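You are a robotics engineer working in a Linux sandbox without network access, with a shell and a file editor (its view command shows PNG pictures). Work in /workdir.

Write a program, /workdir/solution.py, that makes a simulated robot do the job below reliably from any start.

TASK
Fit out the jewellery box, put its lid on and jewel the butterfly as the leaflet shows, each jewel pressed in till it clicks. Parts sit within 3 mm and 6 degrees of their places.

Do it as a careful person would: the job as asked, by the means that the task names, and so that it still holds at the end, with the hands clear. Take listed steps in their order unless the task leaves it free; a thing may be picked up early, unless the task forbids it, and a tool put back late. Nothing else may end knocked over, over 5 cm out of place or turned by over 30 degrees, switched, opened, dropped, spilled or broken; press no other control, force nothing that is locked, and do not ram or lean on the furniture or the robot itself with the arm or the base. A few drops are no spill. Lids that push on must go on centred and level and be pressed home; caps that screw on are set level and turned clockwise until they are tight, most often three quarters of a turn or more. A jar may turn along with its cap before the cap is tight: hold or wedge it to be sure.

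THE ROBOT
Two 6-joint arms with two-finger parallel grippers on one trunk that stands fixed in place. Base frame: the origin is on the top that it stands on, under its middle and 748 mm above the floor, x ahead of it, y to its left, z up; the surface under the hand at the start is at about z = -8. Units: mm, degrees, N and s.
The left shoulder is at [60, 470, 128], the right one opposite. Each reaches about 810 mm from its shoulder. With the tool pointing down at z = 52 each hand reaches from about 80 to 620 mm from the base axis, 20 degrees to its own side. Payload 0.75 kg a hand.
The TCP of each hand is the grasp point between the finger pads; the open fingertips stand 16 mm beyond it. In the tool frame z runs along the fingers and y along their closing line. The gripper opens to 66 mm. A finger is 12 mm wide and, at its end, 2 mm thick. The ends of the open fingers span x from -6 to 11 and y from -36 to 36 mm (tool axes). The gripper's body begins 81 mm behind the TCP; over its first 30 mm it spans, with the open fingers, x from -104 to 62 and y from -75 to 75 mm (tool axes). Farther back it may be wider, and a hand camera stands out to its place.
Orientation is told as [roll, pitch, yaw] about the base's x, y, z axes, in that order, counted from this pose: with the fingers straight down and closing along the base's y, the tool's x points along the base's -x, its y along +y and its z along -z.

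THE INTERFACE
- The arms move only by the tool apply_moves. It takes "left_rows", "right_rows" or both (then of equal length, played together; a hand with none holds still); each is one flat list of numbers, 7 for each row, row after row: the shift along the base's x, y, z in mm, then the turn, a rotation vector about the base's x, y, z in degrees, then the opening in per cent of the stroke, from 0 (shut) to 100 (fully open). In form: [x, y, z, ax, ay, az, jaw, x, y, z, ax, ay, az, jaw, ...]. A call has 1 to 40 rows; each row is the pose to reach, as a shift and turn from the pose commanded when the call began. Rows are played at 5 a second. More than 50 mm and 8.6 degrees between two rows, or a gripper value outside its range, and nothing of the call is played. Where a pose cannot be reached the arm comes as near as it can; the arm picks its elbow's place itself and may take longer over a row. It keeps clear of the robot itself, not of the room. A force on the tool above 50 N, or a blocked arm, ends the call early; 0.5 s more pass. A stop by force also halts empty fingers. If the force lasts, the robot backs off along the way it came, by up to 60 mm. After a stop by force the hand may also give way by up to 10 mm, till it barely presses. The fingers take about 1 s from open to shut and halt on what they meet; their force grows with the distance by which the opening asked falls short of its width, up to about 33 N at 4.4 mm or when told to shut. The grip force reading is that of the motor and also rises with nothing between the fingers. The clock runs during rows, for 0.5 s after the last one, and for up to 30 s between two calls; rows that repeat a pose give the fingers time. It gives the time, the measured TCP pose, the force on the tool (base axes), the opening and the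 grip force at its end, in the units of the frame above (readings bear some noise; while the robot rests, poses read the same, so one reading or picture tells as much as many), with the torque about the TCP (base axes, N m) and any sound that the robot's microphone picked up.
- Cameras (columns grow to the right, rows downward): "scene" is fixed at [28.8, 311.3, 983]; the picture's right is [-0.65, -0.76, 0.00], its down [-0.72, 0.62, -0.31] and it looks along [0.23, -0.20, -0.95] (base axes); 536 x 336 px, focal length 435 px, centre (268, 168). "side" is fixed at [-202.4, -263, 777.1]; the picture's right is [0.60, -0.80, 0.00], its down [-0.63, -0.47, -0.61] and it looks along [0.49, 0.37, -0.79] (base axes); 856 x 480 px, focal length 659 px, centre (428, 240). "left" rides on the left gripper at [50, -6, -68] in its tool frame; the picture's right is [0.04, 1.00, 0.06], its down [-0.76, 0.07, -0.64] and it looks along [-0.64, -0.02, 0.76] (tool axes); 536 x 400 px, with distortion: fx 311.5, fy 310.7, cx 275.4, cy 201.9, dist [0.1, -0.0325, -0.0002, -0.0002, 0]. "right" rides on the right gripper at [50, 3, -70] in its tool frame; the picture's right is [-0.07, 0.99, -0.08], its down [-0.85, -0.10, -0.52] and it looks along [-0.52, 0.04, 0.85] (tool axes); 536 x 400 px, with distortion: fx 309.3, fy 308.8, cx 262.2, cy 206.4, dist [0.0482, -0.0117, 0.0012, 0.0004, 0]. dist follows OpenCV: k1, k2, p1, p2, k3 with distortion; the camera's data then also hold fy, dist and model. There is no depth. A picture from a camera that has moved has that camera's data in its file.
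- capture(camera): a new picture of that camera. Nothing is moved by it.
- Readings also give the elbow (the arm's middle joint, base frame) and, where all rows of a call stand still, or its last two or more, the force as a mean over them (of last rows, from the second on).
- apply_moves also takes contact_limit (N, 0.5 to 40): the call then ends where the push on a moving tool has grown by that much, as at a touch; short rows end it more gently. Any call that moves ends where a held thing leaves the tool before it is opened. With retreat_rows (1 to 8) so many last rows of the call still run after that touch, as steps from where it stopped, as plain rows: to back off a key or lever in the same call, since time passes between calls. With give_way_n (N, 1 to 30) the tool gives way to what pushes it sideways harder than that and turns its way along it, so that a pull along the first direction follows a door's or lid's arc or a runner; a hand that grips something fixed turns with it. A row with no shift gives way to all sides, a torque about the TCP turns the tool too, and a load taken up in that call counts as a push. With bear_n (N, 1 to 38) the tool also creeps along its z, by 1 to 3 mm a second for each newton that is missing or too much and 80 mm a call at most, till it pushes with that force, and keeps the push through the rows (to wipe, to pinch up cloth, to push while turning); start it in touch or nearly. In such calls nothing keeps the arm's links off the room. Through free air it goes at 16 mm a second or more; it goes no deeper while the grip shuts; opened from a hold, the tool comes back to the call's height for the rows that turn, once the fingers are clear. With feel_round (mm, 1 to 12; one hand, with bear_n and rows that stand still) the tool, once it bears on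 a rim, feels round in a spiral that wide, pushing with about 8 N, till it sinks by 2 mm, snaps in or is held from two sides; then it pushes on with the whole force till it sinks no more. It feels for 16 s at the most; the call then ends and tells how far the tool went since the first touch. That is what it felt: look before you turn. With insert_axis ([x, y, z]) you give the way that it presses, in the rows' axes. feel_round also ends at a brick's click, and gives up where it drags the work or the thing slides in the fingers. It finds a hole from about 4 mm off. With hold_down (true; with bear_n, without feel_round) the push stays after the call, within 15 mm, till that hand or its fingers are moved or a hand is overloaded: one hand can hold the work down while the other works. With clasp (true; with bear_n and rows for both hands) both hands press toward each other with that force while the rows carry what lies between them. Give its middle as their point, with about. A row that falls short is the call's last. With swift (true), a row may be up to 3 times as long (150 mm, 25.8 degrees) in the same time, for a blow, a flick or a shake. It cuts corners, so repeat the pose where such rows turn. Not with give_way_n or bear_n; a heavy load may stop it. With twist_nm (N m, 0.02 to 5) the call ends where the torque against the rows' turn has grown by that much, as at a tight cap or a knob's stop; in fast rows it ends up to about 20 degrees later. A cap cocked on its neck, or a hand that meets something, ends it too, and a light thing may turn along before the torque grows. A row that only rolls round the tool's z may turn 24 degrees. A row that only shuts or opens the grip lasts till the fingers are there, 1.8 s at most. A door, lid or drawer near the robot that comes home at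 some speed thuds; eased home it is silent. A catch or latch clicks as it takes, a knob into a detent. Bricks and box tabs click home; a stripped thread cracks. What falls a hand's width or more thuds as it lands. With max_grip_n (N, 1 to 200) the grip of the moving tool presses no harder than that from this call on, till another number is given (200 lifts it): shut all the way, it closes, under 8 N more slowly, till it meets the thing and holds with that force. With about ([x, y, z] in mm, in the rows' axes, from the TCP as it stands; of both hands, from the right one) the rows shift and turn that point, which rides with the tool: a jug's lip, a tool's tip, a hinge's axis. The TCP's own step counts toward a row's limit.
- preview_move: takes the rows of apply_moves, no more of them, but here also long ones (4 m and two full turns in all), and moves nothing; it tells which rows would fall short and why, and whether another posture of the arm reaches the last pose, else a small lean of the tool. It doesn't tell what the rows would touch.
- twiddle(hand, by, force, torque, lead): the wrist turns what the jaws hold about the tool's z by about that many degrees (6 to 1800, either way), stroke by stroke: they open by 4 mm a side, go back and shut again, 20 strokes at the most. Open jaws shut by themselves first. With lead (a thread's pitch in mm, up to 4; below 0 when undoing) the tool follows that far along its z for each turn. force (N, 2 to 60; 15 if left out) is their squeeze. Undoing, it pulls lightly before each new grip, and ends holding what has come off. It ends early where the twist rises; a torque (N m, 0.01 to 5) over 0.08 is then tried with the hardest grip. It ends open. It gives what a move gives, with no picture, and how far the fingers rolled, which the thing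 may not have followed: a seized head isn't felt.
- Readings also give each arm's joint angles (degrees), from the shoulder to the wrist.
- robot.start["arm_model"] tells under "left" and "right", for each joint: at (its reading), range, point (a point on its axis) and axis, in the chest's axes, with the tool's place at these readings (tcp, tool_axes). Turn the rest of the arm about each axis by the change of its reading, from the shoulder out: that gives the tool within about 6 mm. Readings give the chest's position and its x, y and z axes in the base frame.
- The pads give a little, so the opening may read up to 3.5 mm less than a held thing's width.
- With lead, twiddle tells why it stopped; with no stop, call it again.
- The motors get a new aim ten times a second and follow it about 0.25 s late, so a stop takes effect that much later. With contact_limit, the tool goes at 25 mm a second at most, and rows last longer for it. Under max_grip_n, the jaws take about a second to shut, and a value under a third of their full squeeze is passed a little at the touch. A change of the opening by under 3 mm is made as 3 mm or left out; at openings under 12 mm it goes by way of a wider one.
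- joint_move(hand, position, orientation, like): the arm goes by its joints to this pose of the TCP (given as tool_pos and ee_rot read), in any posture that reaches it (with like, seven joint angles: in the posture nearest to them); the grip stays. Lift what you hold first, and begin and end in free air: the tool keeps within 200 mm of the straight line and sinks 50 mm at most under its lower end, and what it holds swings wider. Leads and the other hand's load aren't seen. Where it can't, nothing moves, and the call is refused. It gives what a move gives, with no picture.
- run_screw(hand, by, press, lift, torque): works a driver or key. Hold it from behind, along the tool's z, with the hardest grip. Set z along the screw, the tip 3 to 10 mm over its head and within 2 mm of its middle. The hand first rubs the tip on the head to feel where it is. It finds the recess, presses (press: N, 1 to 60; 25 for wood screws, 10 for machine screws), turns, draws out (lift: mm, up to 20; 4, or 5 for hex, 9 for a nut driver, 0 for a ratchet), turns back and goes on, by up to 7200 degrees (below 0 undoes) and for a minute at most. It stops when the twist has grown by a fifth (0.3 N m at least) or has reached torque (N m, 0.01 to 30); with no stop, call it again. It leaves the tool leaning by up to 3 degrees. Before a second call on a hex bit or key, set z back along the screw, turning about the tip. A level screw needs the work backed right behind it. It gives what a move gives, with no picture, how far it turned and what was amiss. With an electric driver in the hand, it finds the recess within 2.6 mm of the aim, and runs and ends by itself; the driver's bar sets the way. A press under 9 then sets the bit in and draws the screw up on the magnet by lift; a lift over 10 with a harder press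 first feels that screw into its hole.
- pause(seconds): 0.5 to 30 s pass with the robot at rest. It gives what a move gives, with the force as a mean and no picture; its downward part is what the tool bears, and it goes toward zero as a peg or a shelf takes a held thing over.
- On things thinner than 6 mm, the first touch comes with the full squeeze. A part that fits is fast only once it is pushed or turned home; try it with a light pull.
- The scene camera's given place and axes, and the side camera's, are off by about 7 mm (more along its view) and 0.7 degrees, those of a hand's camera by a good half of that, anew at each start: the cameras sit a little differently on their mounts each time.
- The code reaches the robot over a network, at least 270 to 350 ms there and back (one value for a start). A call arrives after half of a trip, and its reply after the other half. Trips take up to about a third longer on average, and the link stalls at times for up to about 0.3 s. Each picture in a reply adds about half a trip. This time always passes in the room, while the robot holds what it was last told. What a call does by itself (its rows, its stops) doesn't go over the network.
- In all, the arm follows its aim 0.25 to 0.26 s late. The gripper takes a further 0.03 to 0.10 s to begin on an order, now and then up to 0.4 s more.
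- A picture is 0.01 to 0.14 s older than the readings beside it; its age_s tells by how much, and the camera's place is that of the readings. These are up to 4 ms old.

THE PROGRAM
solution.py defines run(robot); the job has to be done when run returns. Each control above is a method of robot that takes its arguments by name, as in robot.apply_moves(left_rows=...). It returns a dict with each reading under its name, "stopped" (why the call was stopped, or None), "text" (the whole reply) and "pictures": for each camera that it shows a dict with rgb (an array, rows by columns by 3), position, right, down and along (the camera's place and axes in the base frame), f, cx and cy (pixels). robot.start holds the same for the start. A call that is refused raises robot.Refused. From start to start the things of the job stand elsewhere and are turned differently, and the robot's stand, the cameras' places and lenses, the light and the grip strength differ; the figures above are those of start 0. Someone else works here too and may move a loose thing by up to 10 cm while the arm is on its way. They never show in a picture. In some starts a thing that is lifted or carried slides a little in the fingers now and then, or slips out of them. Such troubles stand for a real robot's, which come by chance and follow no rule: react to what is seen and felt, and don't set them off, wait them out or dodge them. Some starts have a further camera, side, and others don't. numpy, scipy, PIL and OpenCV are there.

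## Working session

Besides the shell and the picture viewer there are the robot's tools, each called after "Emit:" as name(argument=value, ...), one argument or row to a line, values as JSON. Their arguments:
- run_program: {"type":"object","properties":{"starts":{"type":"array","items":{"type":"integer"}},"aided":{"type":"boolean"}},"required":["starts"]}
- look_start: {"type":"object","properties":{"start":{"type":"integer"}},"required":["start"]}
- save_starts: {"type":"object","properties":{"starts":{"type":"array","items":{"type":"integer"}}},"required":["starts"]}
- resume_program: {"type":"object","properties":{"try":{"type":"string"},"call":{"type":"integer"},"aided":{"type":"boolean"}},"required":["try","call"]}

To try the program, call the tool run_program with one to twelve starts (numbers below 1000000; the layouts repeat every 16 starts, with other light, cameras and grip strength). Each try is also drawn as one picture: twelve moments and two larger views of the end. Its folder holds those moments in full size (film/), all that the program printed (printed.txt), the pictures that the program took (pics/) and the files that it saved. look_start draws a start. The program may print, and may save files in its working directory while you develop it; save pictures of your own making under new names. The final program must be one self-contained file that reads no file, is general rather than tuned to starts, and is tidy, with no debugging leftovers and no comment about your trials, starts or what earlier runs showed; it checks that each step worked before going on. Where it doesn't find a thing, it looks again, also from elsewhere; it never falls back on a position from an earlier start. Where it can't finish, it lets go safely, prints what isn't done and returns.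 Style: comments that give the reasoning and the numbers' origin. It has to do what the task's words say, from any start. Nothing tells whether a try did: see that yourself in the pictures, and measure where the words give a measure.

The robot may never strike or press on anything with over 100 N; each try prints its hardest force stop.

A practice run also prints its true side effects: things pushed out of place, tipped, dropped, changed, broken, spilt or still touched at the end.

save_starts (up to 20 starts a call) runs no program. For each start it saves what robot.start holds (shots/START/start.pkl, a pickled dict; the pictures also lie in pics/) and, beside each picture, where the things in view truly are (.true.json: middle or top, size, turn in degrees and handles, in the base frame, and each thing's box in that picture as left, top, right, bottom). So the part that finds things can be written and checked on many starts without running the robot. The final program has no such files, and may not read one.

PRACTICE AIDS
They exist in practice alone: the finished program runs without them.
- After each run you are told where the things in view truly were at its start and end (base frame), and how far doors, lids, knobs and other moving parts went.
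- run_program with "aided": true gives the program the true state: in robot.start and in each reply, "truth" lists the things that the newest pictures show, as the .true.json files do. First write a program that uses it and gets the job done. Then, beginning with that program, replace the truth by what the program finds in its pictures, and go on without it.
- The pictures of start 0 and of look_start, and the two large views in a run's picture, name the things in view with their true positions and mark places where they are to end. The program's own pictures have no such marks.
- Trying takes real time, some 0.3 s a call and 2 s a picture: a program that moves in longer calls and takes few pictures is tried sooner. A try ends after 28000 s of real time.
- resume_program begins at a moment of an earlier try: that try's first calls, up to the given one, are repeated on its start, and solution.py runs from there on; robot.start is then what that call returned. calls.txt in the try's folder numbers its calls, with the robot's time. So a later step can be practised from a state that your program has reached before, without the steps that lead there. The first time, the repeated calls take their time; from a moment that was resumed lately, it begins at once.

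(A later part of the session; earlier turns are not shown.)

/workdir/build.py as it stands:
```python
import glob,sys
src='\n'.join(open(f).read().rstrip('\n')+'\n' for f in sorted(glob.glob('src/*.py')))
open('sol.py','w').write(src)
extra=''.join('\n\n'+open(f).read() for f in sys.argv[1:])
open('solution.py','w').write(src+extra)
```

```bash
cd /workdir && ls && wc -l src/* && python3 build.py dev_log.py dev_run.py && wc -l solution.py && cat dev_run.py && cat dev_log.py | head -120
```

```text
an1.py
an2.py
base0.py
box0.py
build.py
cal0.py
cal1.py
cal2.py
cal3.py
cal4.py
dev_log.py
dev_run.py
du.py
e1.py
e2.py
e3.py
e4.py
ed.py
fing0.py
fr0.py
fr1.py
jw.pkl
jw0.pkl
jw1.pkl
kin0.py
lid0.py
lidtex.npy
mkres.py
mont.py
mounts.pkl
pics
recal.py
res.py
runs
shots
sol.py
solution.py
src
src_ctx3
src_ctx4
src_ctx5
src_ctx6
src_ctx7
st1.py
st2.py
st3.py
st4.py
start0
surv.pkl
t1.py
t10.py
t11.py
t12.py
t13.py
t14.py
t15.py
t2.py
t20.py
t21.py
t22.py
t23.py
t24.py
t25.py
t26.py
t27.py
t28.py
t29.py
t3.py
t30.py
t31.py
t32.py
t33.py
t34.py
t35.py
t36.py
t37.py
t38.py
t39.py
t4.py
t40.py
t41.py
t42.py
t43.py
t44.py
t45.py
t46.py
t47.py
t5.py
t6.py
t7.py
t8.py
t9.py
t_scan.py
traj.py
truth.py
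upto.py
v
wing0.py
x1.py
x2.py
x3.py
x4.py
x5.py
x6.py
x_cal.py
x_help.py
   116 src/10_geometry.py
   263 src/20_arm.py
   329 src/30_view.py
   136 src/40_shapes.py
   358 src/45_things.py
   239 src/50_bench.py
   177 src/60_stock.py
    81 src/70_plan.py
   253 src/80_fit.py
  1952 total
2062 solution.py
def run(robot):
    b = begin(robot); t0 = time.time()
    try:
        for k, (kind, host, seat) in enumerate(b.steps()[:globals().get('UPTO', 99)]):
            if k < len(b.box.guests) + len(b.lid.guests): continue
            b.prepare(kind)
            if k == 0: note('table', b.table, b.left.errors, b.right.errors, where(b.box), tru(b.box))
            mark(b); note('=====', k, kind)
            if not b.fit(kind, host, seat): print('FAILED', kind); break
        b.withdraw()
    except Exception: traceback.print_exc(file=sys.stdout)
    print('done', len(b.box.guests) + len(b.lid.guests), 'calls', SPY.n, 'cpu %.0f' % time.process_time())
    dump(b)
import pickle, time, traceback, zlib, base64, io, sys
np.set_printoptions(precision=1, suppress=True, linewidth=200)
LOG, MARKS, NOTES = [], {}, []
class Spy:
    def __init__(s, robot):
        s.r = robot; s.start = robot.start; s.Refused = robot.Refused; s.truth = robot.start.get('truth'); s.n = 0; s.t = 0
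    def __getattr__(s, k):
        f = getattr(s.r, k)
        def g(**a):
            r = f(**a); s.n += 1; s.t = r.get('time_s', s.t)
            if k == 'capture': s.pic = r['pictures'][a['camera']]; s.truth = r.get('truth')
            else:
                LOG.append(dict(kind=k, n=s.n, args=a, tag=tags(), r={x: y for x, y in r.items() if x not in ('pictures', 'truth')}))
                for x in r['text'].split('\n'):
                    if 'heard' in x: note(x)
                if r['stopped']: note('STOPPED', r['stopped'], tags())
            return r
        return g
def tags():
    f = sys._getframe(2); tag = []
    while f and len(tag) < 7:
        if f.f_code.co_name not in ('wrapped', 'play', 'follow'): tag.append(f.f_code.co_name)
        f = f.f_back
    return tag
def note(*a):
    NOTES.append('%d %.0fs ' % (SPY.n, SPY.t) + ' '.join('%.2f' % x if isinstance(x, float) else str(x) for x in a))
_look = Arm.look
def look(self):
    v = _look(self)
    p = dict(self.robot.pic); p['rgb'] = cv2.imencode('.png', np.asarray(p['rgb']))[1]
    v.n = self.robot.n
    LOG.append(dict(kind='look', n=self.robot.n, h=self.name, pic=p, truth=self.robot.truth, q=v.q, gap=v.gap, pose=v.pose, tag=tags(), state=freeze(BENCH)))
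    return v
Arm.look = look
class Freezer(pickle.Pickler):
    def persistent_id(s, o):
        if isinstance(o, Spy): return 'SPY'
        if isinstance(o, View): return 'NOTHING'
        if isinstance(o, type) and globals().get(o.__name__) is o and o.__module__ == Arm.__module__: return o.__name__
class Thawer(pickle.Unpickler):
    def persistent_load(s, k): return globals().get(k)
def freeze(b):
    f = io.BytesIO(); s, b.sightings = b.sightings, []; Freezer(f).dump(b); b.sightings = s; return f.getvalue()
def mark(b, label=''):
    MARKS[b.robot.n] = freeze(b); note('MARK', label)
def dump(b):
    mark(b, 'end'); pickle.dump(dict(log=LOG, marks=MARKS), open('log.pkl', 'wb')); open('notes.txt', 'w').write('\n'.join(NOTES) + '\n')
def begin(robot):
    global SPY, BENCH
    SPY = Spy(robot)
    if 'RESUME' in globals():
        SPY.n = RESUME[0]; BENCH = Thawer(io.BytesIO(zlib.decompress(base64.b64decode(RESUME[1])))).load()
    else: BENCH = Fitter(SPY)
    return BENCH
def tru(part):
    T = [t for t in SPY.truth or [] if t['name'].endswith(part.name)]
    if not T or part.pose is None: return ''
    t = min(T, key=lambda t: norm(t['centre'] - part.pose[:3, 3]))
    return 'TRUE %s %s y%d t%d' % (t['name'][:9], np.array(t['centre'], int), t['yaw'], t['tilt'])
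def where(p): return 'None' if p.pose is None else '%s y%.0f t%.0f' % (p.pose[:3, 3], heading(p.pose[:3, 0]), tilt(p.pose))
def watch(cls, name, after, before=lambda *a, **k: None):
    f = getattr(cls, name)
    def wrapped(*a, **k):
        m = before(*a, **k); r = f(*a, **k); note(name, *after(r, m, *a, **k)); return r
    setattr(cls, name, wrapped)
_best_fit = best_fit
def best_fit(fits, least):
    global LAST
    f = _best_fit(fits, least); g = f or max(fits, key=lambda f: f.share, default=None)
    LAST = g and '%.2f/%d %s' % (g.share, g.found, g.values[:6]); return f
_trouble = Trouble.__init__
def trouble_init(s, *a): note('TROUBLE', *a); _trouble(s, *a)
Trouble.__init__ = trouble_init
watch(Thing, 'track', lambda r, m, t, v, d, *_: (t.name, d, r or 'FAILED', LAST))
watch(Stock, 'find_clasp', lambda r, m, b: (np.array([b.box.clasp_votes(v) * 10 for t, v, _ in b.sightings if t is b.box]),))
watch(Part, 'in_box', lambda r, m, *a: (LAST,))
watch(Arm, 'lower', lambda r, m, a, T, *_: ('from', m, 'to', (apply(a.tool(), TIP) - apply(T, TIP)) @ rot_z(heading(T[:3, 0])), 'push', a.push), lambda a, T, *_: (apply(a.tool(), TIP) - apply(T, TIP)) @ rot_z(heading(T[:3, 0])))
watch(Stock, 'inspect', lambda r, m, b, p, a: (a.name, r or 'FAILED', [k[:9] for k in p.kinds], where(p), tru(p), 'off %s' % p.off_seat() if p.host and norm(p.off_seat()[:3]) < 30 else ''))
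watch(Stock, 'locate', lambda r, m, b, t, a: (t.name, where(t), tru(t)))
watch(Stock, 'take_stock', lambda r, m, b, *a, **k: ('; '.join('%s %s' % (t.name, 'LOST' if t.lost else where(t)) for t in (b.board, *b.dividers) if not getattr(t, 'done', 0)), ' '.join('%s%d' % (j.pose[:2, 3].astype(int), len(j.kinds)) for j in b.jewels if not j.done)))
watch(Planner, 'plan', lambda r, m, b, p: (r[0].name, 'lean', r[1].lean, 'at', apply(r[1].pose, TIP), 'cost', r[2].cost, 'open', r[2].opening, 'direct' if r[3] else 'VIA TABLE', '%.1fs' % (time.process_time() - m)), lambda *a: time.process_time())
watch(Fitter, 'check_hold', lambda r, m, b, a, v, **k: ('gap', a.gap, LAST, '' if r else 'UNSEEN', 'slid', (a.hold - inverse(a.grasp.pose))[:3, 3], pose_twist(a.hold @ a.grasp.pose)[3:], tru(a.load)))
watch(Fitter, 'press', lambda r, m, b, a, p: ('push', LOG[-2]['r'][a.name + '_wrist_force'][2], 'off', apply(inverse(p.host.pose @ p.seat), (a.tool() @ a.hold)[:3, 3] if a.load else apply(a.tool(), TIP) - Z * p.hull[:, 2].max()), 'clicks', int(a.clicked)))
watch(Fitter, 'push_home', lambda r, m, b, p: (p.name, 'JAMMED' if p.jammed else 'ok'))
watch(Bench, 'adjust', lambda r, m, b: (r or 'FAILED', len(b.sightings)))
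```

Emit:
run_program(
  starts=[41,74,75,78,57,67,81,82,83,85,86,90],
  aided=true,
)

```text
start 41: the program ran to its end; ended at 2194 s after 936 calls; force stops 0; side effects: none; picture: runs/023_start41/film.png
truly, at the start (base frame, mm): walnut jewellery box middle [348.0, 143.0, 18.0], turned -179.0 degrees; butterfly lid middle [345.0, 354.0, 11.0], turned 56.0 degrees; long divider middle [332.0, -59.0, 18.0], turned 86.0 degrees; short divider middle [365.0, -19.0, 18.0], turned 86.0 degrees; short divider middle [407.0, -16.0, 18.0], turned 85.0 degrees; purple ring pad middle [374.0, -128.0, 20.0], turned 63.0 degrees; large teal jewel middle [289.0, -14.0, 9.0], turned 126.0 degrees; large teal jewel middle [286.0, -56.0, 9.0], turned 59.0 degrees; small pink jewel middle [188.0, -112.0, 3.0], turned -43.0 degrees; small pink jewel middle [284.0, -98.0, 8.0], turned 144.0 degrees; small blue jewel middle [244.0, -53.0, 8.0], turned 3.0 degrees; small blue jewel middle [343.0, -194.0, 3.0], turned -178.0 degrees; large purple jewel middle [239.0, -137.0, 9.0], turned 164.0 degrees; large purple jewel middle [250.0, 31.0, 9.0], turned -175.0 degrees; small teal jewel middle [292.0, 28.0, 8.0], turned 17.0 degrees; small teal jewel middle [247.0, -11.0, 8.0], turned -35.0 degrees
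truly, at the end (base frame, mm): walnut jewellery box middle [349.0, 142.0, 18.0], turned -178.0 degrees; butterfly lid middle [349.0, 141.0, 55.0], turned -178.0 degrees; long divider middle [349.0, 142.0, 17.0], turned -178.0 degrees; short divider middle [320.0, 141.0, 17.0], turned -88.0 degrees; short divider middle [378.0, 142.0, 17.0], turned -88.0 degrees; purple ring pad middle [349.0, 172.0, 18.0], turned -179.0 degrees; large teal jewel middle [289.0, 101.0, 58.0], turned -157.0 degrees; large teal jewel middle [412.0, 105.0, 58.0], turned -135.0 degrees; small pink jewel middle [380.0, 122.0, 57.0], turned -146.0 degrees; small pink jewel middle [320.0, 120.0, 57.0], turned -94.0 degrees; small blue jewel middle [292.0, 130.0, 57.0], turned -70.0 degrees; small blue jewel middle [408.0, 133.0, 57.0], turned -138.0 degrees; large purple jewel middle [298.0, 174.0, 58.0], turned -149.0 degrees; large purple jewel middle [398.0, 177.0, 58.0], turned 52.0 degrees; small teal jewel middle [375.0, 158.0, 57.0], turned -71.0 degrees; small teal jewel middle [323.0, 157.0, 57.0], turned -123.0 degrees
done 15 calls 936 cpu 133

start 74: the program ran to its end; ended at 2100 s after 804 calls; force stops 0; side effects: none; picture: runs/023_start74/film.png
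truly, at the start (base frame, mm): walnut jewellery box middle [213.0, 184.0, 24.0], turned -85.0 degrees; butterfly lid middle [285.0, 423.0, 18.0], turned -106.0 degrees; long divider middle [294.0, -85.0, 24.0], turned 86.0 degrees; short divider middle [326.0, -44.0, 24.0], turned 88.0 degrees; short divider middle [356.0, -45.0, 24.0], turned 88.0 degrees; purple ring pad middle [332.0, -142.0, 26.0], turned -178.0 degrees; large teal jewel middle [167.0, 32.0, 10.0], turned -16.0 degrees; large teal jewel middle [296.0, 49.0, 10.0], turned -174.0 degrees; small pink jewel middle [280.0, -227.0, 9.0], turned 153.0 degrees; small pink jewel middle [250.0, 39.0, 9.0], turned -36.0 degrees; small blue jewel middle [247.0, -125.0, 14.0], turned -124.0 degrees; small blue jewel middle [206.0, -81.0, 14.0], turned -5.0 degrees; large purple jewel middle [203.0, -165.0, 15.0], turned 110.0 degrees; large purple jewel middle [250.0, -41.0, 15.0], turned 21.0 degrees; small teal jewel middle [208.0, -39.0, 14.0], turned 71.0 degrees; small teal jewel middle [245.0, -167.0, 14.0], turned -23.0 degrees
truly, at the end (base frame, mm): walnut jewellery box middle [213.0, 185.0, 24.0], turned -85.0 degrees; butterfly lid middle [214.0, 184.0, 62.0], turned -85.0 degrees; long divider middle [213.0, 184.0, 23.0], turned -85.0 degrees; short divider middle [211.0, 213.0, 23.0], turned 5.0 degrees; short divider middle [216.0, 155.0, 23.0], turned -175.0 degrees; purple ring pad middle [182.0, 182.0, 25.0], turned -86.0 degrees; large teal jewel middle [167.0, 32.0, 10.0], turned -16.0 degrees; large teal jewel middle [296.0, 49.0, 10.0], turned -174.0 degrees; small pink jewel middle [280.0, -227.0, 9.0], turned 153.0 degrees; small pink jewel middle [236.0, 156.0, 63.0], turned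 -33.0 degrees; small blue jewel middle [247.0, -125.0, 14.0], turned -124.0 degrees; small blue jewel middle [206.0, -81.0, 14.0], turned -5.0 degrees; large purple jewel middle [203.0, -165.0, 15.0], turned 110.0 degrees; large purple jewel middle [250.0, -41.0, 15.0], turned 21.0 degrees; small teal jewel middle [208.0, -39.0, 14.0], turned 71.0 degrees; small teal jewel middle [245.0, -167.0, 14.0], turned -24.0 degrees
no hand can get at the jewel; looking again
the fingers missed the jewel; looking again
the jewel is no longer where it was; looking again
the jewel is no longer where it was; looking again
the jewel is no longer where it was; looking again
the fingers met something on their way to the jewel; looking again
FAILED small pink jewel
done 6 calls 804 cpu 256

start 75: the program ran to its end; ended at 2081 s after 901 calls; force stops 0; side effects: none; picture: runs/023_start75/film.png
truly, at the start (base frame, mm): walnut jewellery box middle [350.0, 194.0, 23.0], turned -16.0 degrees; butterfly lid middle [277.0, 440.0, 17.0], turned 79.0 degrees; long divider middle [328.0, -57.0, 24.0], turned 88.0 degrees; short divider middle [361.0, -17.0, 24.0], turned 86.0 degrees; short divider middle [391.0, -19.0, 24.0], turned 86.0 degrees; purple ring pad middle [370.0, -126.0, 25.0], turned 166.0 degrees; large teal jewel middle [285.0, -12.0, 14.0], turned 66.0 degrees; large teal jewel middle [282.0, -54.0, 14.0], turned -82.0 degrees; small pink jewel middle [238.0, -94.0, 13.0], turned -73.0 degrees; small pink jewel middle [374.0, 73.0, 8.0], turned -131.0 degrees; small blue jewel middle [243.0, -10.0, 13.0], turned -13.0 degrees; small blue jewel middle [277.0, -138.0, 13.0], turned 98.0 degrees; large purple jewel middle [235.0, -135.0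, 14.0], turned -158.0 degrees; large purple jewel middle [246.0, 32.0, 14.0], turned -60.0 degrees; small teal jewel middle [279.0, -96.0, 13.0], turned 105.0 degrees; small teal jewel middle [240.0, -52.0, 13.0], turned -87.0 degrees
truly, at the end (base frame, mm): walnut jewellery box middle [350.0, 193.0, 23.0], turned -16.0 degrees; butterfly lid middle [351.0, 193.0, 61.0], turned -16.0 degrees; long divider middle [350.0, 194.0, 22.0], turned -16.0 degrees; short divider middle [378.0, 185.0, 22.0], turned 74.0 degrees; short divider middle [323.0, 201.0, 22.0], turned 74.0 degrees; purple ring pad middle [342.0, 166.0, 24.0], turned 164.0 degrees; large teal jewel middle [302.0, 247.0, 63.0], turned -24.0 degrees; large teal jewel middle [421.0, 213.0, 63.0], turned -127.0 degrees; small pink jewel middle [385.0, 204.0, 62.0], turned 152.0 degrees; small pink jewel middle [328.0, 221.0, 62.0], turned 108.0 degrees; small blue jewel middle [409.0, 187.0, 62.0], turned -28.0 degrees; small blue jewel middle [298.0, 219.0, 62.0], turned -37.0 degrees; large purple jewel middle [294.0, 174.0, 63.0], turned 22.0 degrees; large purple jewel middle [390.0, 147.0, 63.0], turned -107.0 degrees; small teal jewel middle [322.0, 185.0, 62.0], turned 150.0 degrees; small teal jewel middle [372.0, 171.0, 62.0], turned 78.0 degrees
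the short divider has shifted in the fingers; looking again
done 15 calls 901 cpu 100

start 78: the program ran to its end; ended at 1915 s after 833 calls; force stops 0; side effects: none; picture: runs/023_start78/film.png
truly, at the start (base frame, mm): walnut jewellery box middle [274.0, 239.0, 22.0], turned -85.0 degrees; butterfly lid middle [312.0, 539.0, 15.0], turned -177.0 degrees; long divider middle [289.0, -22.0, 22.0], turned 84.0 degrees; short divider middle [334.0, 8.0, 22.0], turned 86.0 degrees; short divider middle [353.0, 13.0, 22.0], turned 84.0 degrees; purple ring pad middle [348.0, -122.0, 23.0], turned -148.0 degrees; large teal jewel middle [210.0, 70.0, 12.0], turned -63.0 degrees; large teal jewel middle [243.0, -18.0, 12.0], turned -89.0 degrees; small pink jewel middle [202.0, -13.0, 12.0], turned -6.0 degrees; small pink jewel middle [263.0, 110.0, 7.0], turned -6.0 degrees; small blue jewel middle [239.0, -59.0, 12.0], turned 144.0 degrees; small blue jewel middle [291.0, -133.0, 5.0], turned -85.0 degrees; large purple jewel middle [204.0, -125.0, 7.0], turned -109.0 degrees; large purple jewel middle [248.0, 24.0, 12.0], turned -11.0 degrees; small teal jewel middle [197.0, -55.0, 12.0], turned -147.0 degrees; small teal jewel middle [206.0, 28.0, 12.0], turned 38.0 degrees
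truly, at the end (base frame, mm): walnut jewellery box middle [275.0, 238.0, 22.0], turned -84.0 degrees; butterfly lid middle [276.0, 237.0, 59.0], turned -85.0 degrees; long divider middle [275.0, 238.0, 21.0], turned -84.0 degrees; short divider middle [272.0, 266.0, 21.0], turned -174.0 degrees; short divider middle [278.0, 209.0, 21.0], turned 6.0 degrees; purple ring pad middle [246.0, 236.0, 22.0], turned -84.0 degrees; large teal jewel middle [319.0, 179.0, 61.0], turned -103.0 degrees; large teal jewel middle [308.0, 302.0, 61.0], turned 39.0 degrees; small pink jewel middle [298.0, 209.0, 61.0], turned -30.0 degrees; small pink jewel middle [293.0, 269.0, 61.0], turned 180.0 degrees; small blue jewel middle [291.0, 180.0, 61.0], turned 150.0 degrees; small blue jewel middle [280.0, 296.0, 61.0], turned -98.0 degrees; large purple jewel middle [246.0, 184.0, 61.0], turned -1.0 degrees; large purple jewel middle [237.0, 284.0, 61.0], turned 174.0 degrees; small teal jewel middle [257.0, 262.0, 61.0], turned 23.0 degrees; small teal jewel middle [262.0, 210.0, 61.0], turned 0.0 degrees
done 15 calls 833 cpu 98

start 57: the program ran to its end; ended at 1960 s after 850 calls; force stops 0; side effects: none; picture: runs/023_start57/film.png
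truly, at the start (base frame, mm): walnut jewellery box middle [348.0, 143.0, 18.0], turned -179.0 degrees; butterfly lid middle [345.0, 354.0, 11.0], turned 56.0 degrees; long divider middle [332.0, -59.0, 18.0], turned 86.0 degrees; short divider middle [365.0, -19.0, 18.0], turned 86.0 degrees; short divider middle [407.0, -16.0, 18.0], turned 85.0 degrees; purple ring pad middle [374.0, -128.0, 20.0], turned 63.0 degrees; large teal jewel middle [289.0, -14.0, 9.0], turned 126.0 degrees; large teal jewel middle [286.0, -56.0, 9.0], turned 59.0 degrees; small pink jewel middle [178.0, -90.0, 2.0], turned 154.0 degrees; small pink jewel middle [284.0, -98.0, 8.0], turned 144.0 degrees; small blue jewel middle [244.0, -53.0, 8.0], turned 3.0 degrees; small blue jewel middle [343.0, -194.0, 3.0], turned -178.0 degrees; large purple jewel middle [239.0, -137.0, 9.0], turned 164.0 degrees; large purple jewel middle [250.0, 31.0, 9.0], turned -175.0 degrees; small teal jewel middle [292.0, 28.0, 8.0], turned 17.0 degrees; small teal jewel middle [247.0, -11.0, 8.0], turned -35.0 degrees
truly, at the end (base frame, mm): walnut jewellery box middle [349.0, 143.0, 18.0], turned -179.0 degrees; butterfly lid middle [349.0, 143.0, 55.0], turned -179.0 degrees; long divider middle [349.0, 143.0, 17.0], turned -178.0 degrees; short divider middle [320.0, 141.0, 17.0], turned 92.0 degrees; short divider middle [378.0, 143.0, 17.0], turned -89.0 degrees; purple ring pad middle [347.0, 170.0, 18.0], turned 0.0 degrees; large teal jewel middle [288.0, 104.0, 58.0], turned -52.0 degrees; large teal jewel middle [412.0, 106.0, 58.0], turned -30.0 degrees; small pink jewel middle [379.0, 123.0, 57.0], turned 51.0 degrees; small pink jewel middle [319.0, 122.0, 57.0], turned -140.0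 degrees; small blue jewel middle [407.0, 134.0, 57.0], turned 124.0 degrees; small blue jewel middle [291.0, 132.0, 57.0], turned -117.0 degrees; large purple jewel middle [299.0, 176.0, 58.0], turned -2.0 degrees; large purple jewel middle [398.0, 178.0, 58.0], turned 171.0 degrees; small teal jewel middle [375.0, 159.0, 57.0], turned -27.0 degrees; small teal jewel middle [323.0, 158.0, 57.0], turned 102.0 degrees
done 15 calls 850 cpu 103

start 67: the program ran to its end; ended at 2175 s after 899 calls; force stops 0; side effects: none; picture: runs/023_start67/film.png
truly, at the start (base frame, mm): walnut jewellery box middle [291.0, 21.0, 19.0], turned -154.0 degrees; butterfly lid middle [212.0, 249.0, 12.0], turned -12.0 degrees; long divider middle [323.0, -256.0, 19.0], turned 95.0 degrees; short divider middle [349.0, -211.0, 19.0], turned 95.0 degrees; short divider middle [378.0, -209.0, 19.0], turned 95.0 degrees; purple ring pad middle [377.0, -304.0, 21.0], turned 97.0 degrees; large teal jewel middle [229.0, -129.0, 4.0], turned 102.0 degrees; large teal jewel middle [277.0, -260.0, 9.0], turned -87.0 degrees; small pink jewel middle [231.0, -223.0, 9.0], turned 17.0 degrees; small pink jewel middle [239.0, -306.0, 9.0], turned 93.0 degrees; small blue jewel middle [269.0, -177.0, 9.0], turned 46.0 degrees; small blue jewel middle [285.0, -344.0, 9.0], turned 178.0 degrees; large purple jewel middle [243.0, -348.0, 9.0], turned 152.0 degrees; large purple jewel middle [273.0, -219.0, 9.0], turned 146.0 degrees; small teal jewel middle [281.0, -302.0, 9.0], turned 4.0 degrees; small teal jewel middle [235.0, -264.0, 9.0], turned 104.0 degrees
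truly, at the end (base frame, mm): walnut jewellery box middle [290.0, 25.0, 19.0], turned -154.0 degrees; butterfly lid middle [291.0, 25.0, 56.0], turned -155.0 degrees; long divider middle [290.0, 26.0, 18.0], turned -154.0 degrees; short divider middle [264.0, 13.0, 18.0], turned -64.0 degrees; short divider middle [316.0, 38.0, 18.0], turned 116.0 degrees; purple ring pad middle [279.0, 51.0, 19.0], turned 27.0 degrees; large teal jewel middle [251.0, -36.0, 58.0], turned -158.0 degrees; large teal jewel middle [363.0, 17.0, 58.0], turned -137.0 degrees; small pink jewel middle [326.0, 20.0, 58.0], turned -48.0 degrees; small pink jewel middle [272.0, -6.0, 58.0], turned 178.0 degrees; small blue jewel middle [347.0, 41.0, 58.0], turned -49.0 degrees; small blue jewel middle [243.0, -9.0, 58.0], turned 84.0 degrees; large purple jewel middle [231.0, 34.0, 58.0], turned -167.0 degrees; large purple jewel middle [321.0, 77.0, 58.0], turned 172.0 degrees; small teal jewel middle [260.0, 28.0, 58.0], turned 74.0 degrees; small teal jewel middle [307.0, 51.0, 58.0], turned -5.0 degrees
the ring pad has swivelled in the fingers; looking again
the ring pad is no longer where it was; looking again
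done 15 calls 899 cpu 106

start 81: the program ran to its end; ended at 2496 s after 1089 calls; force stops 0; side effects: none; picture: runs/023_start81/film.png
truly, at the start (base frame, mm): walnut jewellery box middle [312.0, 174.0, 23.0], turned 175.0 degrees; butterfly lid middle [324.0, 387.0, 16.0], turned -46.0 degrees; long divider middle [306.0, -86.0, 23.0], turned 81.0 degrees; short divider middle [356.0, -48.0, 23.0], turned 86.0 degrees; short divider middle [398.0, -56.0, 23.0], turned 86.0 degrees; purple ring pad middle [389.0, -180.0, 25.0], turned -61.0 degrees; large teal jewel middle [282.0, 41.0, 8.0], turned 176.0 degrees; large teal jewel middle [280.0, -42.0, 13.0], turned 167.0 degrees; small pink jewel middle [202.0, -128.0, 6.0], turned 43.0 degrees; small pink jewel middle [327.0, 40.0, 8.0], turned -40.0 degrees; small blue jewel middle [274.0, -126.0, 13.0], turned 117.0 degrees; small blue jewel middle [297.0, -198.0, 8.0], turned 60.0 degrees; large purple jewel middle [247.0, -192.0, 8.0], turned -44.0 degrees; large purple jewel middle [277.0, -84.0, 13.0], turned 26.0 degrees; small teal jewel middle [238.0, -39.0, 13.0], turned 108.0 degrees; small teal jewel middle [414.0, -56.0, 8.0], turned 24.0 degrees
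truly, at the end (base frame, mm): walnut jewellery box middle [266.0, 144.0, 23.0], turned 178.0 degrees; butterfly lid middle [266.0, 144.0, 60.0], turned 178.0 degrees; long divider middle [266.0, 143.0, 22.0], turned 178.0 degrees; short divider middle [237.0, 145.0, 22.0], turned 88.0 degrees; short divider middle [295.0, 142.0, 22.0], turned -92.0 degrees; purple ring pad middle [267.0, 173.0, 23.0], turned -3.0 degrees; large teal jewel middle [326.0, 104.0, 62.0], turned 38.0 degrees; large teal jewel middle [202.0, 109.0, 62.0], turned -45.0 degrees; small pink jewel middle [295.0, 123.0, 62.0], turned 28.0 degrees; small pink jewel middle [235.0, 126.0, 62.0], turned -103.0 degrees; small blue jewel middle [323.0, 132.0, 62.0], turned 40.0 degrees; small blue jewel middle [207.0, 137.0, 62.0], turned -32.0 degrees; large purple jewel middle [217.0, 180.0, 62.0], turned 0.0 degrees; large purple jewel middle [317.0, 176.0, 62.0], turned 142.0 degrees; small teal jewel middle [292.0, 159.0, 62.0], turned 31.0 degrees; small teal jewel middle [240.0, 161.0, 62.0], turned 22.0 degrees
done 15 calls 1089 cpu 128

start 82: the program ran to its end; ended at 2097 s after 920 calls; force stops 0; side effects: none; picture: runs/023_start82/film.png
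truly, at the start (base frame, mm): walnut jewellery box middle [218.0, 207.0, 23.0], turned -175.0 degrees; butterfly lid middle [275.0, 429.0, 17.0], turned 66.0 degrees; long divider middle [292.0, -86.0, 23.0], turned 92.0 degrees; short divider middle [321.0, -43.0, 23.0], turned 92.0 degrees; short divider middle [351.0, -42.0, 23.0], turned 92.0 degrees; purple ring pad middle [358.0, -176.0, 25.0], turned -74.0 degrees; large teal jewel middle [306.0, 49.0, 8.0], turned -93.0 degrees; large teal jewel middle [208.0, -174.0, 14.0], turned 151.0 degrees; small pink jewel middle [243.0, -4.0, 13.0], turned -138.0 degrees; small pink jewel middle [248.0, -130.0, 13.0], turned 55.0 degrees; small blue jewel middle [353.0, 50.0, 8.0], turned 170.0 degrees; small blue jewel middle [279.0, -241.0, 7.0], turned 19.0 degrees; large purple jewel middle [246.0, -88.0, 14.0], turned -151.0 degrees; large purple jewel middle [212.0, 42.0, 8.0], turned -27.0 degrees; small teal jewel middle [206.0, -132.0, 13.0], turned -20.0 degrees; small teal jewel middle [204.0, -90.0, 13.0], turned 64.0 degrees
truly, at the end (base frame, mm): walnut jewellery box middle [219.0, 205.0, 23.0], turned -176.0 degrees; butterfly lid middle [219.0, 205.0, 61.0], turned -176.0 degrees; long divider middle [219.0, 205.0, 22.0], turned -176.0 degrees; short divider middle [248.0, 207.0, 22.0], turned -86.0 degrees; short divider middle [190.0, 203.0, 22.0], turned 94.0 degrees; purple ring pad middle [218.0, 235.0, 24.0], turned 3.0 degrees; large teal jewel middle [283.0, 171.0, 63.0], turned 15.0 degrees; large teal jewel middle [160.0, 163.0, 63.0], turned -101.0 degrees; small pink jewel middle [191.0, 183.0, 62.0], turned -165.0 degrees; small pink jewel middle [250.0, 187.0, 62.0], turned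 -76.0 degrees; small blue jewel middle [162.0, 191.0, 62.0], turned -37.0 degrees; small blue jewel middle [278.0, 199.0, 62.0], turned 60.0 degrees; large purple jewel middle [267.0, 242.0, 63.0], turned 152.0 degrees; large purple jewel middle [167.0, 235.0, 63.0], turned 127.0 degrees; small teal jewel middle [244.0, 222.0, 62.0], turned -136.0 degrees; small teal jewel middle [192.0, 219.0, 62.0], turned -172.0 degrees
done 15 calls 920 cpu 108

start 83: the program ran to its end; ended at 1860 s after 776 calls; force stops 0; side effects: none; picture: runs/023_start83/film.png
truly, at the start (base frame, mm): walnut jewellery box middle [291.0, 21.0, 19.0], turned -154.0 degrees; butterfly lid middle [212.0, 249.0, 12.0], turned -12.0 degrees; long divider middle [323.0, -256.0, 19.0], turned 95.0 degrees; short divider middle [349.0, -211.0, 19.0], turned 95.0 degrees; short divider middle [378.0, -209.0, 19.0], turned 95.0 degrees; purple ring pad middle [377.0, -304.0, 21.0], turned 97.0 degrees; large teal jewel middle [229.0, -129.0, 4.0], turned 102.0 degrees; large teal jewel middle [277.0, -260.0, 9.0], turned -87.0 degrees; small pink jewel middle [231.0, -223.0, 9.0], turned 17.0 degrees; small pink jewel middle [239.0, -306.0, 9.0], turned 93.0 degrees; small blue jewel middle [269.0, -177.0, 9.0], turned 46.0 degrees; small blue jewel middle [285.0, -344.0, 9.0], turned 178.0 degrees; large purple jewel middle [243.0, -348.0, 9.0], turned 152.0 degrees; large purple jewel middle [273.0, -219.0, 9.0], turned 146.0 degrees; small teal jewel middle [281.0, -302.0, 9.0], turned 4.0 degrees; small teal jewel middle [235.0, -264.0, 9.0], turned 104.0 degrees
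truly, at the end (base frame, mm): walnut jewellery box middle [291.0, 22.0, 19.0], turned -154.0 degrees; butterfly lid middle [291.0, 22.0, 56.0], turned -154.0 degrees; long divider middle [291.0, 23.0, 18.0], turned -154.0 degrees; short divider middle [265.0, 10.0, 18.0], turned -64.0 degrees; short divider middle [317.0, 36.0, 18.0], turned 116.0 degrees; purple ring pad middle [276.0, 50.0, 19.0], turned 26.0 degrees; large teal jewel middle [252.0, -39.0, 58.0], turned -37.0 degrees; large teal jewel middle [364.0, 15.0, 58.0], turned -1.0 degrees; small pink jewel middle [327.0, 17.0, 58.0], turned -138.0 degrees; small pink jewel middle [273.0, -9.0, 58.0], turned 149.0 degrees; small blue jewel middle [243.0, -12.0, 58.0], turned 102.0 degrees; small blue jewel middle [348.0, 39.0, 58.0], turned -111.0 degrees; large purple jewel middle [232.0, 31.0, 58.0], turned -47.0 degrees; large purple jewel middle [322.0, 75.0, 58.0], turned 81.0 degrees; small teal jewel middle [308.0, 48.0, 58.0], turned 44.0 degrees; small teal jewel middle [261.0, 26.0, 58.0], turned 144.0 degrees
done 15 calls 776 cpu 91

start 85: the program ran to its end; ended at 1982 s after 870 calls; force stops 0; side effects: none; picture: runs/023_start85/film.png
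truly, at the start (base frame, mm): walnut jewellery box middle [219.0, 3.0, 16.0], turned 91.0 degrees; butterfly lid middle [222.0, 268.0, 10.0], turned -76.0 degrees; long divider middle [295.0, -300.0, 16.0], turned 85.0 degrees; short divider middle [328.0, -260.0, 16.0], turned 85.0 degrees; short divider middle [348.0, -263.0, 16.0], turned 86.0 degrees; purple ring pad middle [344.0, -388.0, 18.0], turned 41.0 degrees; large teal jewel middle [211.0, -176.0, 1.0], turned 92.0 degrees; large teal jewel middle [249.0, -296.0, 7.0], turned -151.0 degrees; small pink jewel middle [203.0, -334.0, 6.0], turned 103.0 degrees; small pink jewel middle [293.0, -156.0, 1.0], turned -77.0 degrees; small blue jewel middle [207.0, -292.0, 6.0], turned 124.0 degrees; small blue jewel middle [242.0, -379.0, 6.0], turned -168.0 degrees; large purple jewel middle [200.0, -376.0, 7.0], turned 13.0 degrees; large purple jewel middle [252.0, -254.0, 7.0], turned 44.0 degrees; small teal jewel middle [211.0, -250.0, 6.0], turned 167.0 degrees; small teal jewel middle [245.0, -337.0, 6.0], turned 80.0 degrees
truly, at the end (base frame, mm): walnut jewellery box middle [220.0, 7.0, 16.0], turned 91.0 degrees; butterfly lid middle [221.0, 8.0, 54.0], turned 91.0 degrees; long divider middle [220.0, 7.0, 15.0], turned 91.0 degrees; short divider middle [220.0, 36.0, 15.0], turned -179.0 degrees; short divider middle [221.0, -22.0, 15.0], turned 2.0 degrees; purple ring pad middle [247.0, 6.0, 17.0], turned 91.0 degrees; large teal jewel middle [184.0, -55.0, 56.0], turned -132.0 degrees; large teal jewel middle [181.0, 69.0, 56.0], turned -105.0 degrees; small pink jewel middle [200.0, 37.0, 55.0], turned 164.0 degrees; small pink jewel middle [202.0, -23.0, 55.0], turned 104.0 degrees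; small blue jewel middle [212.0, -51.0, 55.0], turned -40.0 degrees; small blue jewel middle [210.0, 65.0, 55.0], turned -92.0 degrees; large purple jewel middle [256.0, -42.0, 56.0], turned 179.0 degrees; large purple jewel middle [254.0, 58.0, 56.0], turned 16.0 degrees; small teal jewel middle [238.0, -18.0, 55.0], turned 168.0 degrees; small teal jewel middle [236.0, 34.0, 55.0], turned 81.0 degrees
the ring pad does not go in; looking again
done 15 calls 870 cpu 94

start 86: the program ran to its end; ended at 2134 s after 901 calls; force stops 0; side effects: none; picture: runs/023_start86/film.png
truly, at the start (base frame, mm): walnut jewellery box middle [309.0, 168.0, 20.0], turned 152.0 degrees; butterfly lid middle [287.0, 452.0, 13.0], turned -54.0 degrees; long divider middle [309.0, -76.0, 20.0], turned 87.0 degrees; short divider middle [341.0, -36.0, 20.0], turned 87.0 degrees; short divider middle [371.0, -38.0, 20.0], turned 87.0 degrees; purple ring pad middle [356.0, -210.0, 16.0], turned -36.0 degrees; large teal jewel middle [265.0, -32.0, 10.0], turned 88.0 degrees; large teal jewel middle [263.0, -74.0, 10.0], turned 115.0 degrees; small pink jewel middle [261.0, -116.0, 10.0], turned -97.0 degrees; small pink jewel middle [290.0, 55.0, 4.0], turned -116.0 degrees; small blue jewel middle [223.0, -30.0, 10.0], turned -132.0 degrees; small blue jewel middle [263.0, -187.0, 3.0], turned -81.0 degrees; large purple jewel middle [201.0, -210.0, 5.0], turned 131.0 degrees; large purple jewel middle [226.0, 12.0, 10.0], turned -141.0 degrees; small teal jewel middle [219.0, -113.0, 10.0], turned 147.0 degrees; small teal jewel middle [397.0, 52.0, 4.0], turned -180.0 degrees
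truly, at the end (base frame, mm): walnut jewellery box middle [309.0, 168.0, 20.0], turned 152.0 degrees; butterfly lid middle [310.0, 168.0, 57.0], turned 152.0 degrees; long divider middle [309.0, 168.0, 19.0], turned 152.0 degrees; short divider middle [335.0, 154.0, 19.0], turned 62.0 degrees; short divider middle [284.0, 182.0, 19.0], turned -118.0 degrees; purple ring pad middle [323.0, 192.0, 20.0], turned -28.0 degrees; large teal jewel middle [347.0, 105.0, 59.0], turned 29.0 degrees; large teal jewel middle [237.0, 163.0, 59.0], turned 175.0 degrees; small pink jewel middle [274.0, 164.0, 59.0], turned -171.0 degrees; small pink jewel middle [327.0, 136.0, 59.0], turned 95.0 degrees; small blue jewel middle [254.0, 186.0, 59.0], turned -130.0 degrees; small blue jewel middle [356.0, 131.0, 59.0], turned -164.0 degrees; large purple jewel middle [370.0, 174.0, 59.0], turned -165.0 degrees; large purple jewel middle [282.0, 221.0, 59.0], turned 144.0 degrees; small teal jewel middle [294.0, 194.0, 59.0], turned 162.0 degrees; small teal jewel middle [340.0, 169.0, 59.0], turned 1.0 degrees
done 15 calls 901 cpu 103

start 90: the program ran to its end; ended at 1131 s after 480 calls; force stops 0; side effects: none; picture: runs/023_start90/film.png
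truly, at the start (base frame, mm): walnut jewellery box middle [213.0, 184.0, 24.0], turned -85.0 degrees; butterfly lid middle [285.0, 423.0, 18.0], turned -106.0 degrees; long divider middle [294.0, -84.0, 24.0], turned 86.0 degrees; short divider middle [326.0, -44.0, 24.0], turned 88.0 degrees; short divider middle [356.0, -45.0, 24.0], turned 88.0 degrees; purple ring pad middle [332.0, -142.0, 26.0], turned -178.0 degrees; large teal jewel middle [167.0, 32.0, 10.0], turned -16.0 degrees; large teal jewel middle [296.0, 49.0, 10.0], turned -174.0 degrees; small pink jewel middle [282.0, -195.0, 8.0], turned -146.0 degrees; small pink jewel middle [250.0, 39.0, 9.0], turned -36.0 degrees; small blue jewel middle [247.0, -125.0, 14.0], turned -124.0 degrees; small blue jewel middle [206.0, -81.0, 14.0], turned -5.0 degrees; large purple jewel middle [203.0, -165.0, 15.0], turned 110.0 degrees; large purple jewel middle [250.0, -41.0, 15.0], turned 21.0 degrees; small teal jewel middle [208.0, -39.0, 14.0], turned 71.0 degrees; small teal jewel middle [245.0, -167.0, 14.0], turned -23.0 degrees
truly, at the end (base frame, mm): walnut jewellery box middle [210.0, 184.0, 24.0], turned -84.0 degrees; butterfly lid middle [285.0, 423.0, 18.0], turned -106.0 degrees; long divider middle [209.0, 184.0, 29.0], turned -84.0 degrees; short divider middle [367.0, 130.0, 13.0], turned -120.0 degrees; short divider middle [212.0, 155.0, 26.0], turned -174.0 degrees; purple ring pad middle [332.0, -142.0, 26.0], turned -178.0 degrees; large teal jewel middle [167.0, 32.0, 10.0], turned -16.0 degrees; large teal jewel middle [296.0, 49.0, 10.0], turned -174.0 degrees; small pink jewel middle [282.0, -195.0, 8.0], turned -146.0 degrees; small pink jewel middle [250.0, 39.0, 9.0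], turned -36.0 degrees; small blue jewel middle [247.0, -125.0, 14.0], turned -124.0 degrees; small blue jewel middle [206.0, -81.0, 14.0], turned -5.0 degrees; large purple jewel middle [203.0, -165.0, 15.0], turned 110.0 degrees; large purple jewel middle [250.0, -41.0, 15.0], turned 21.0 degrees; small teal jewel middle [208.0, -39.0, 14.0], turned 71.0 degrees; small teal jewel middle [245.0, -167.0, 14.0], turned -23.0 degrees
the short divider has shifted in the fingers; looking again
the short divider has shifted in the fingers; looking again
the short divider has shifted in the fingers; looking again
the short divider has shifted in the fingers; looking again
the short divider has shifted in the fingers; looking again
the short divider has shifted in the fingers; looking again
FAILED short divider
done 2 calls 480 cpu 43
```

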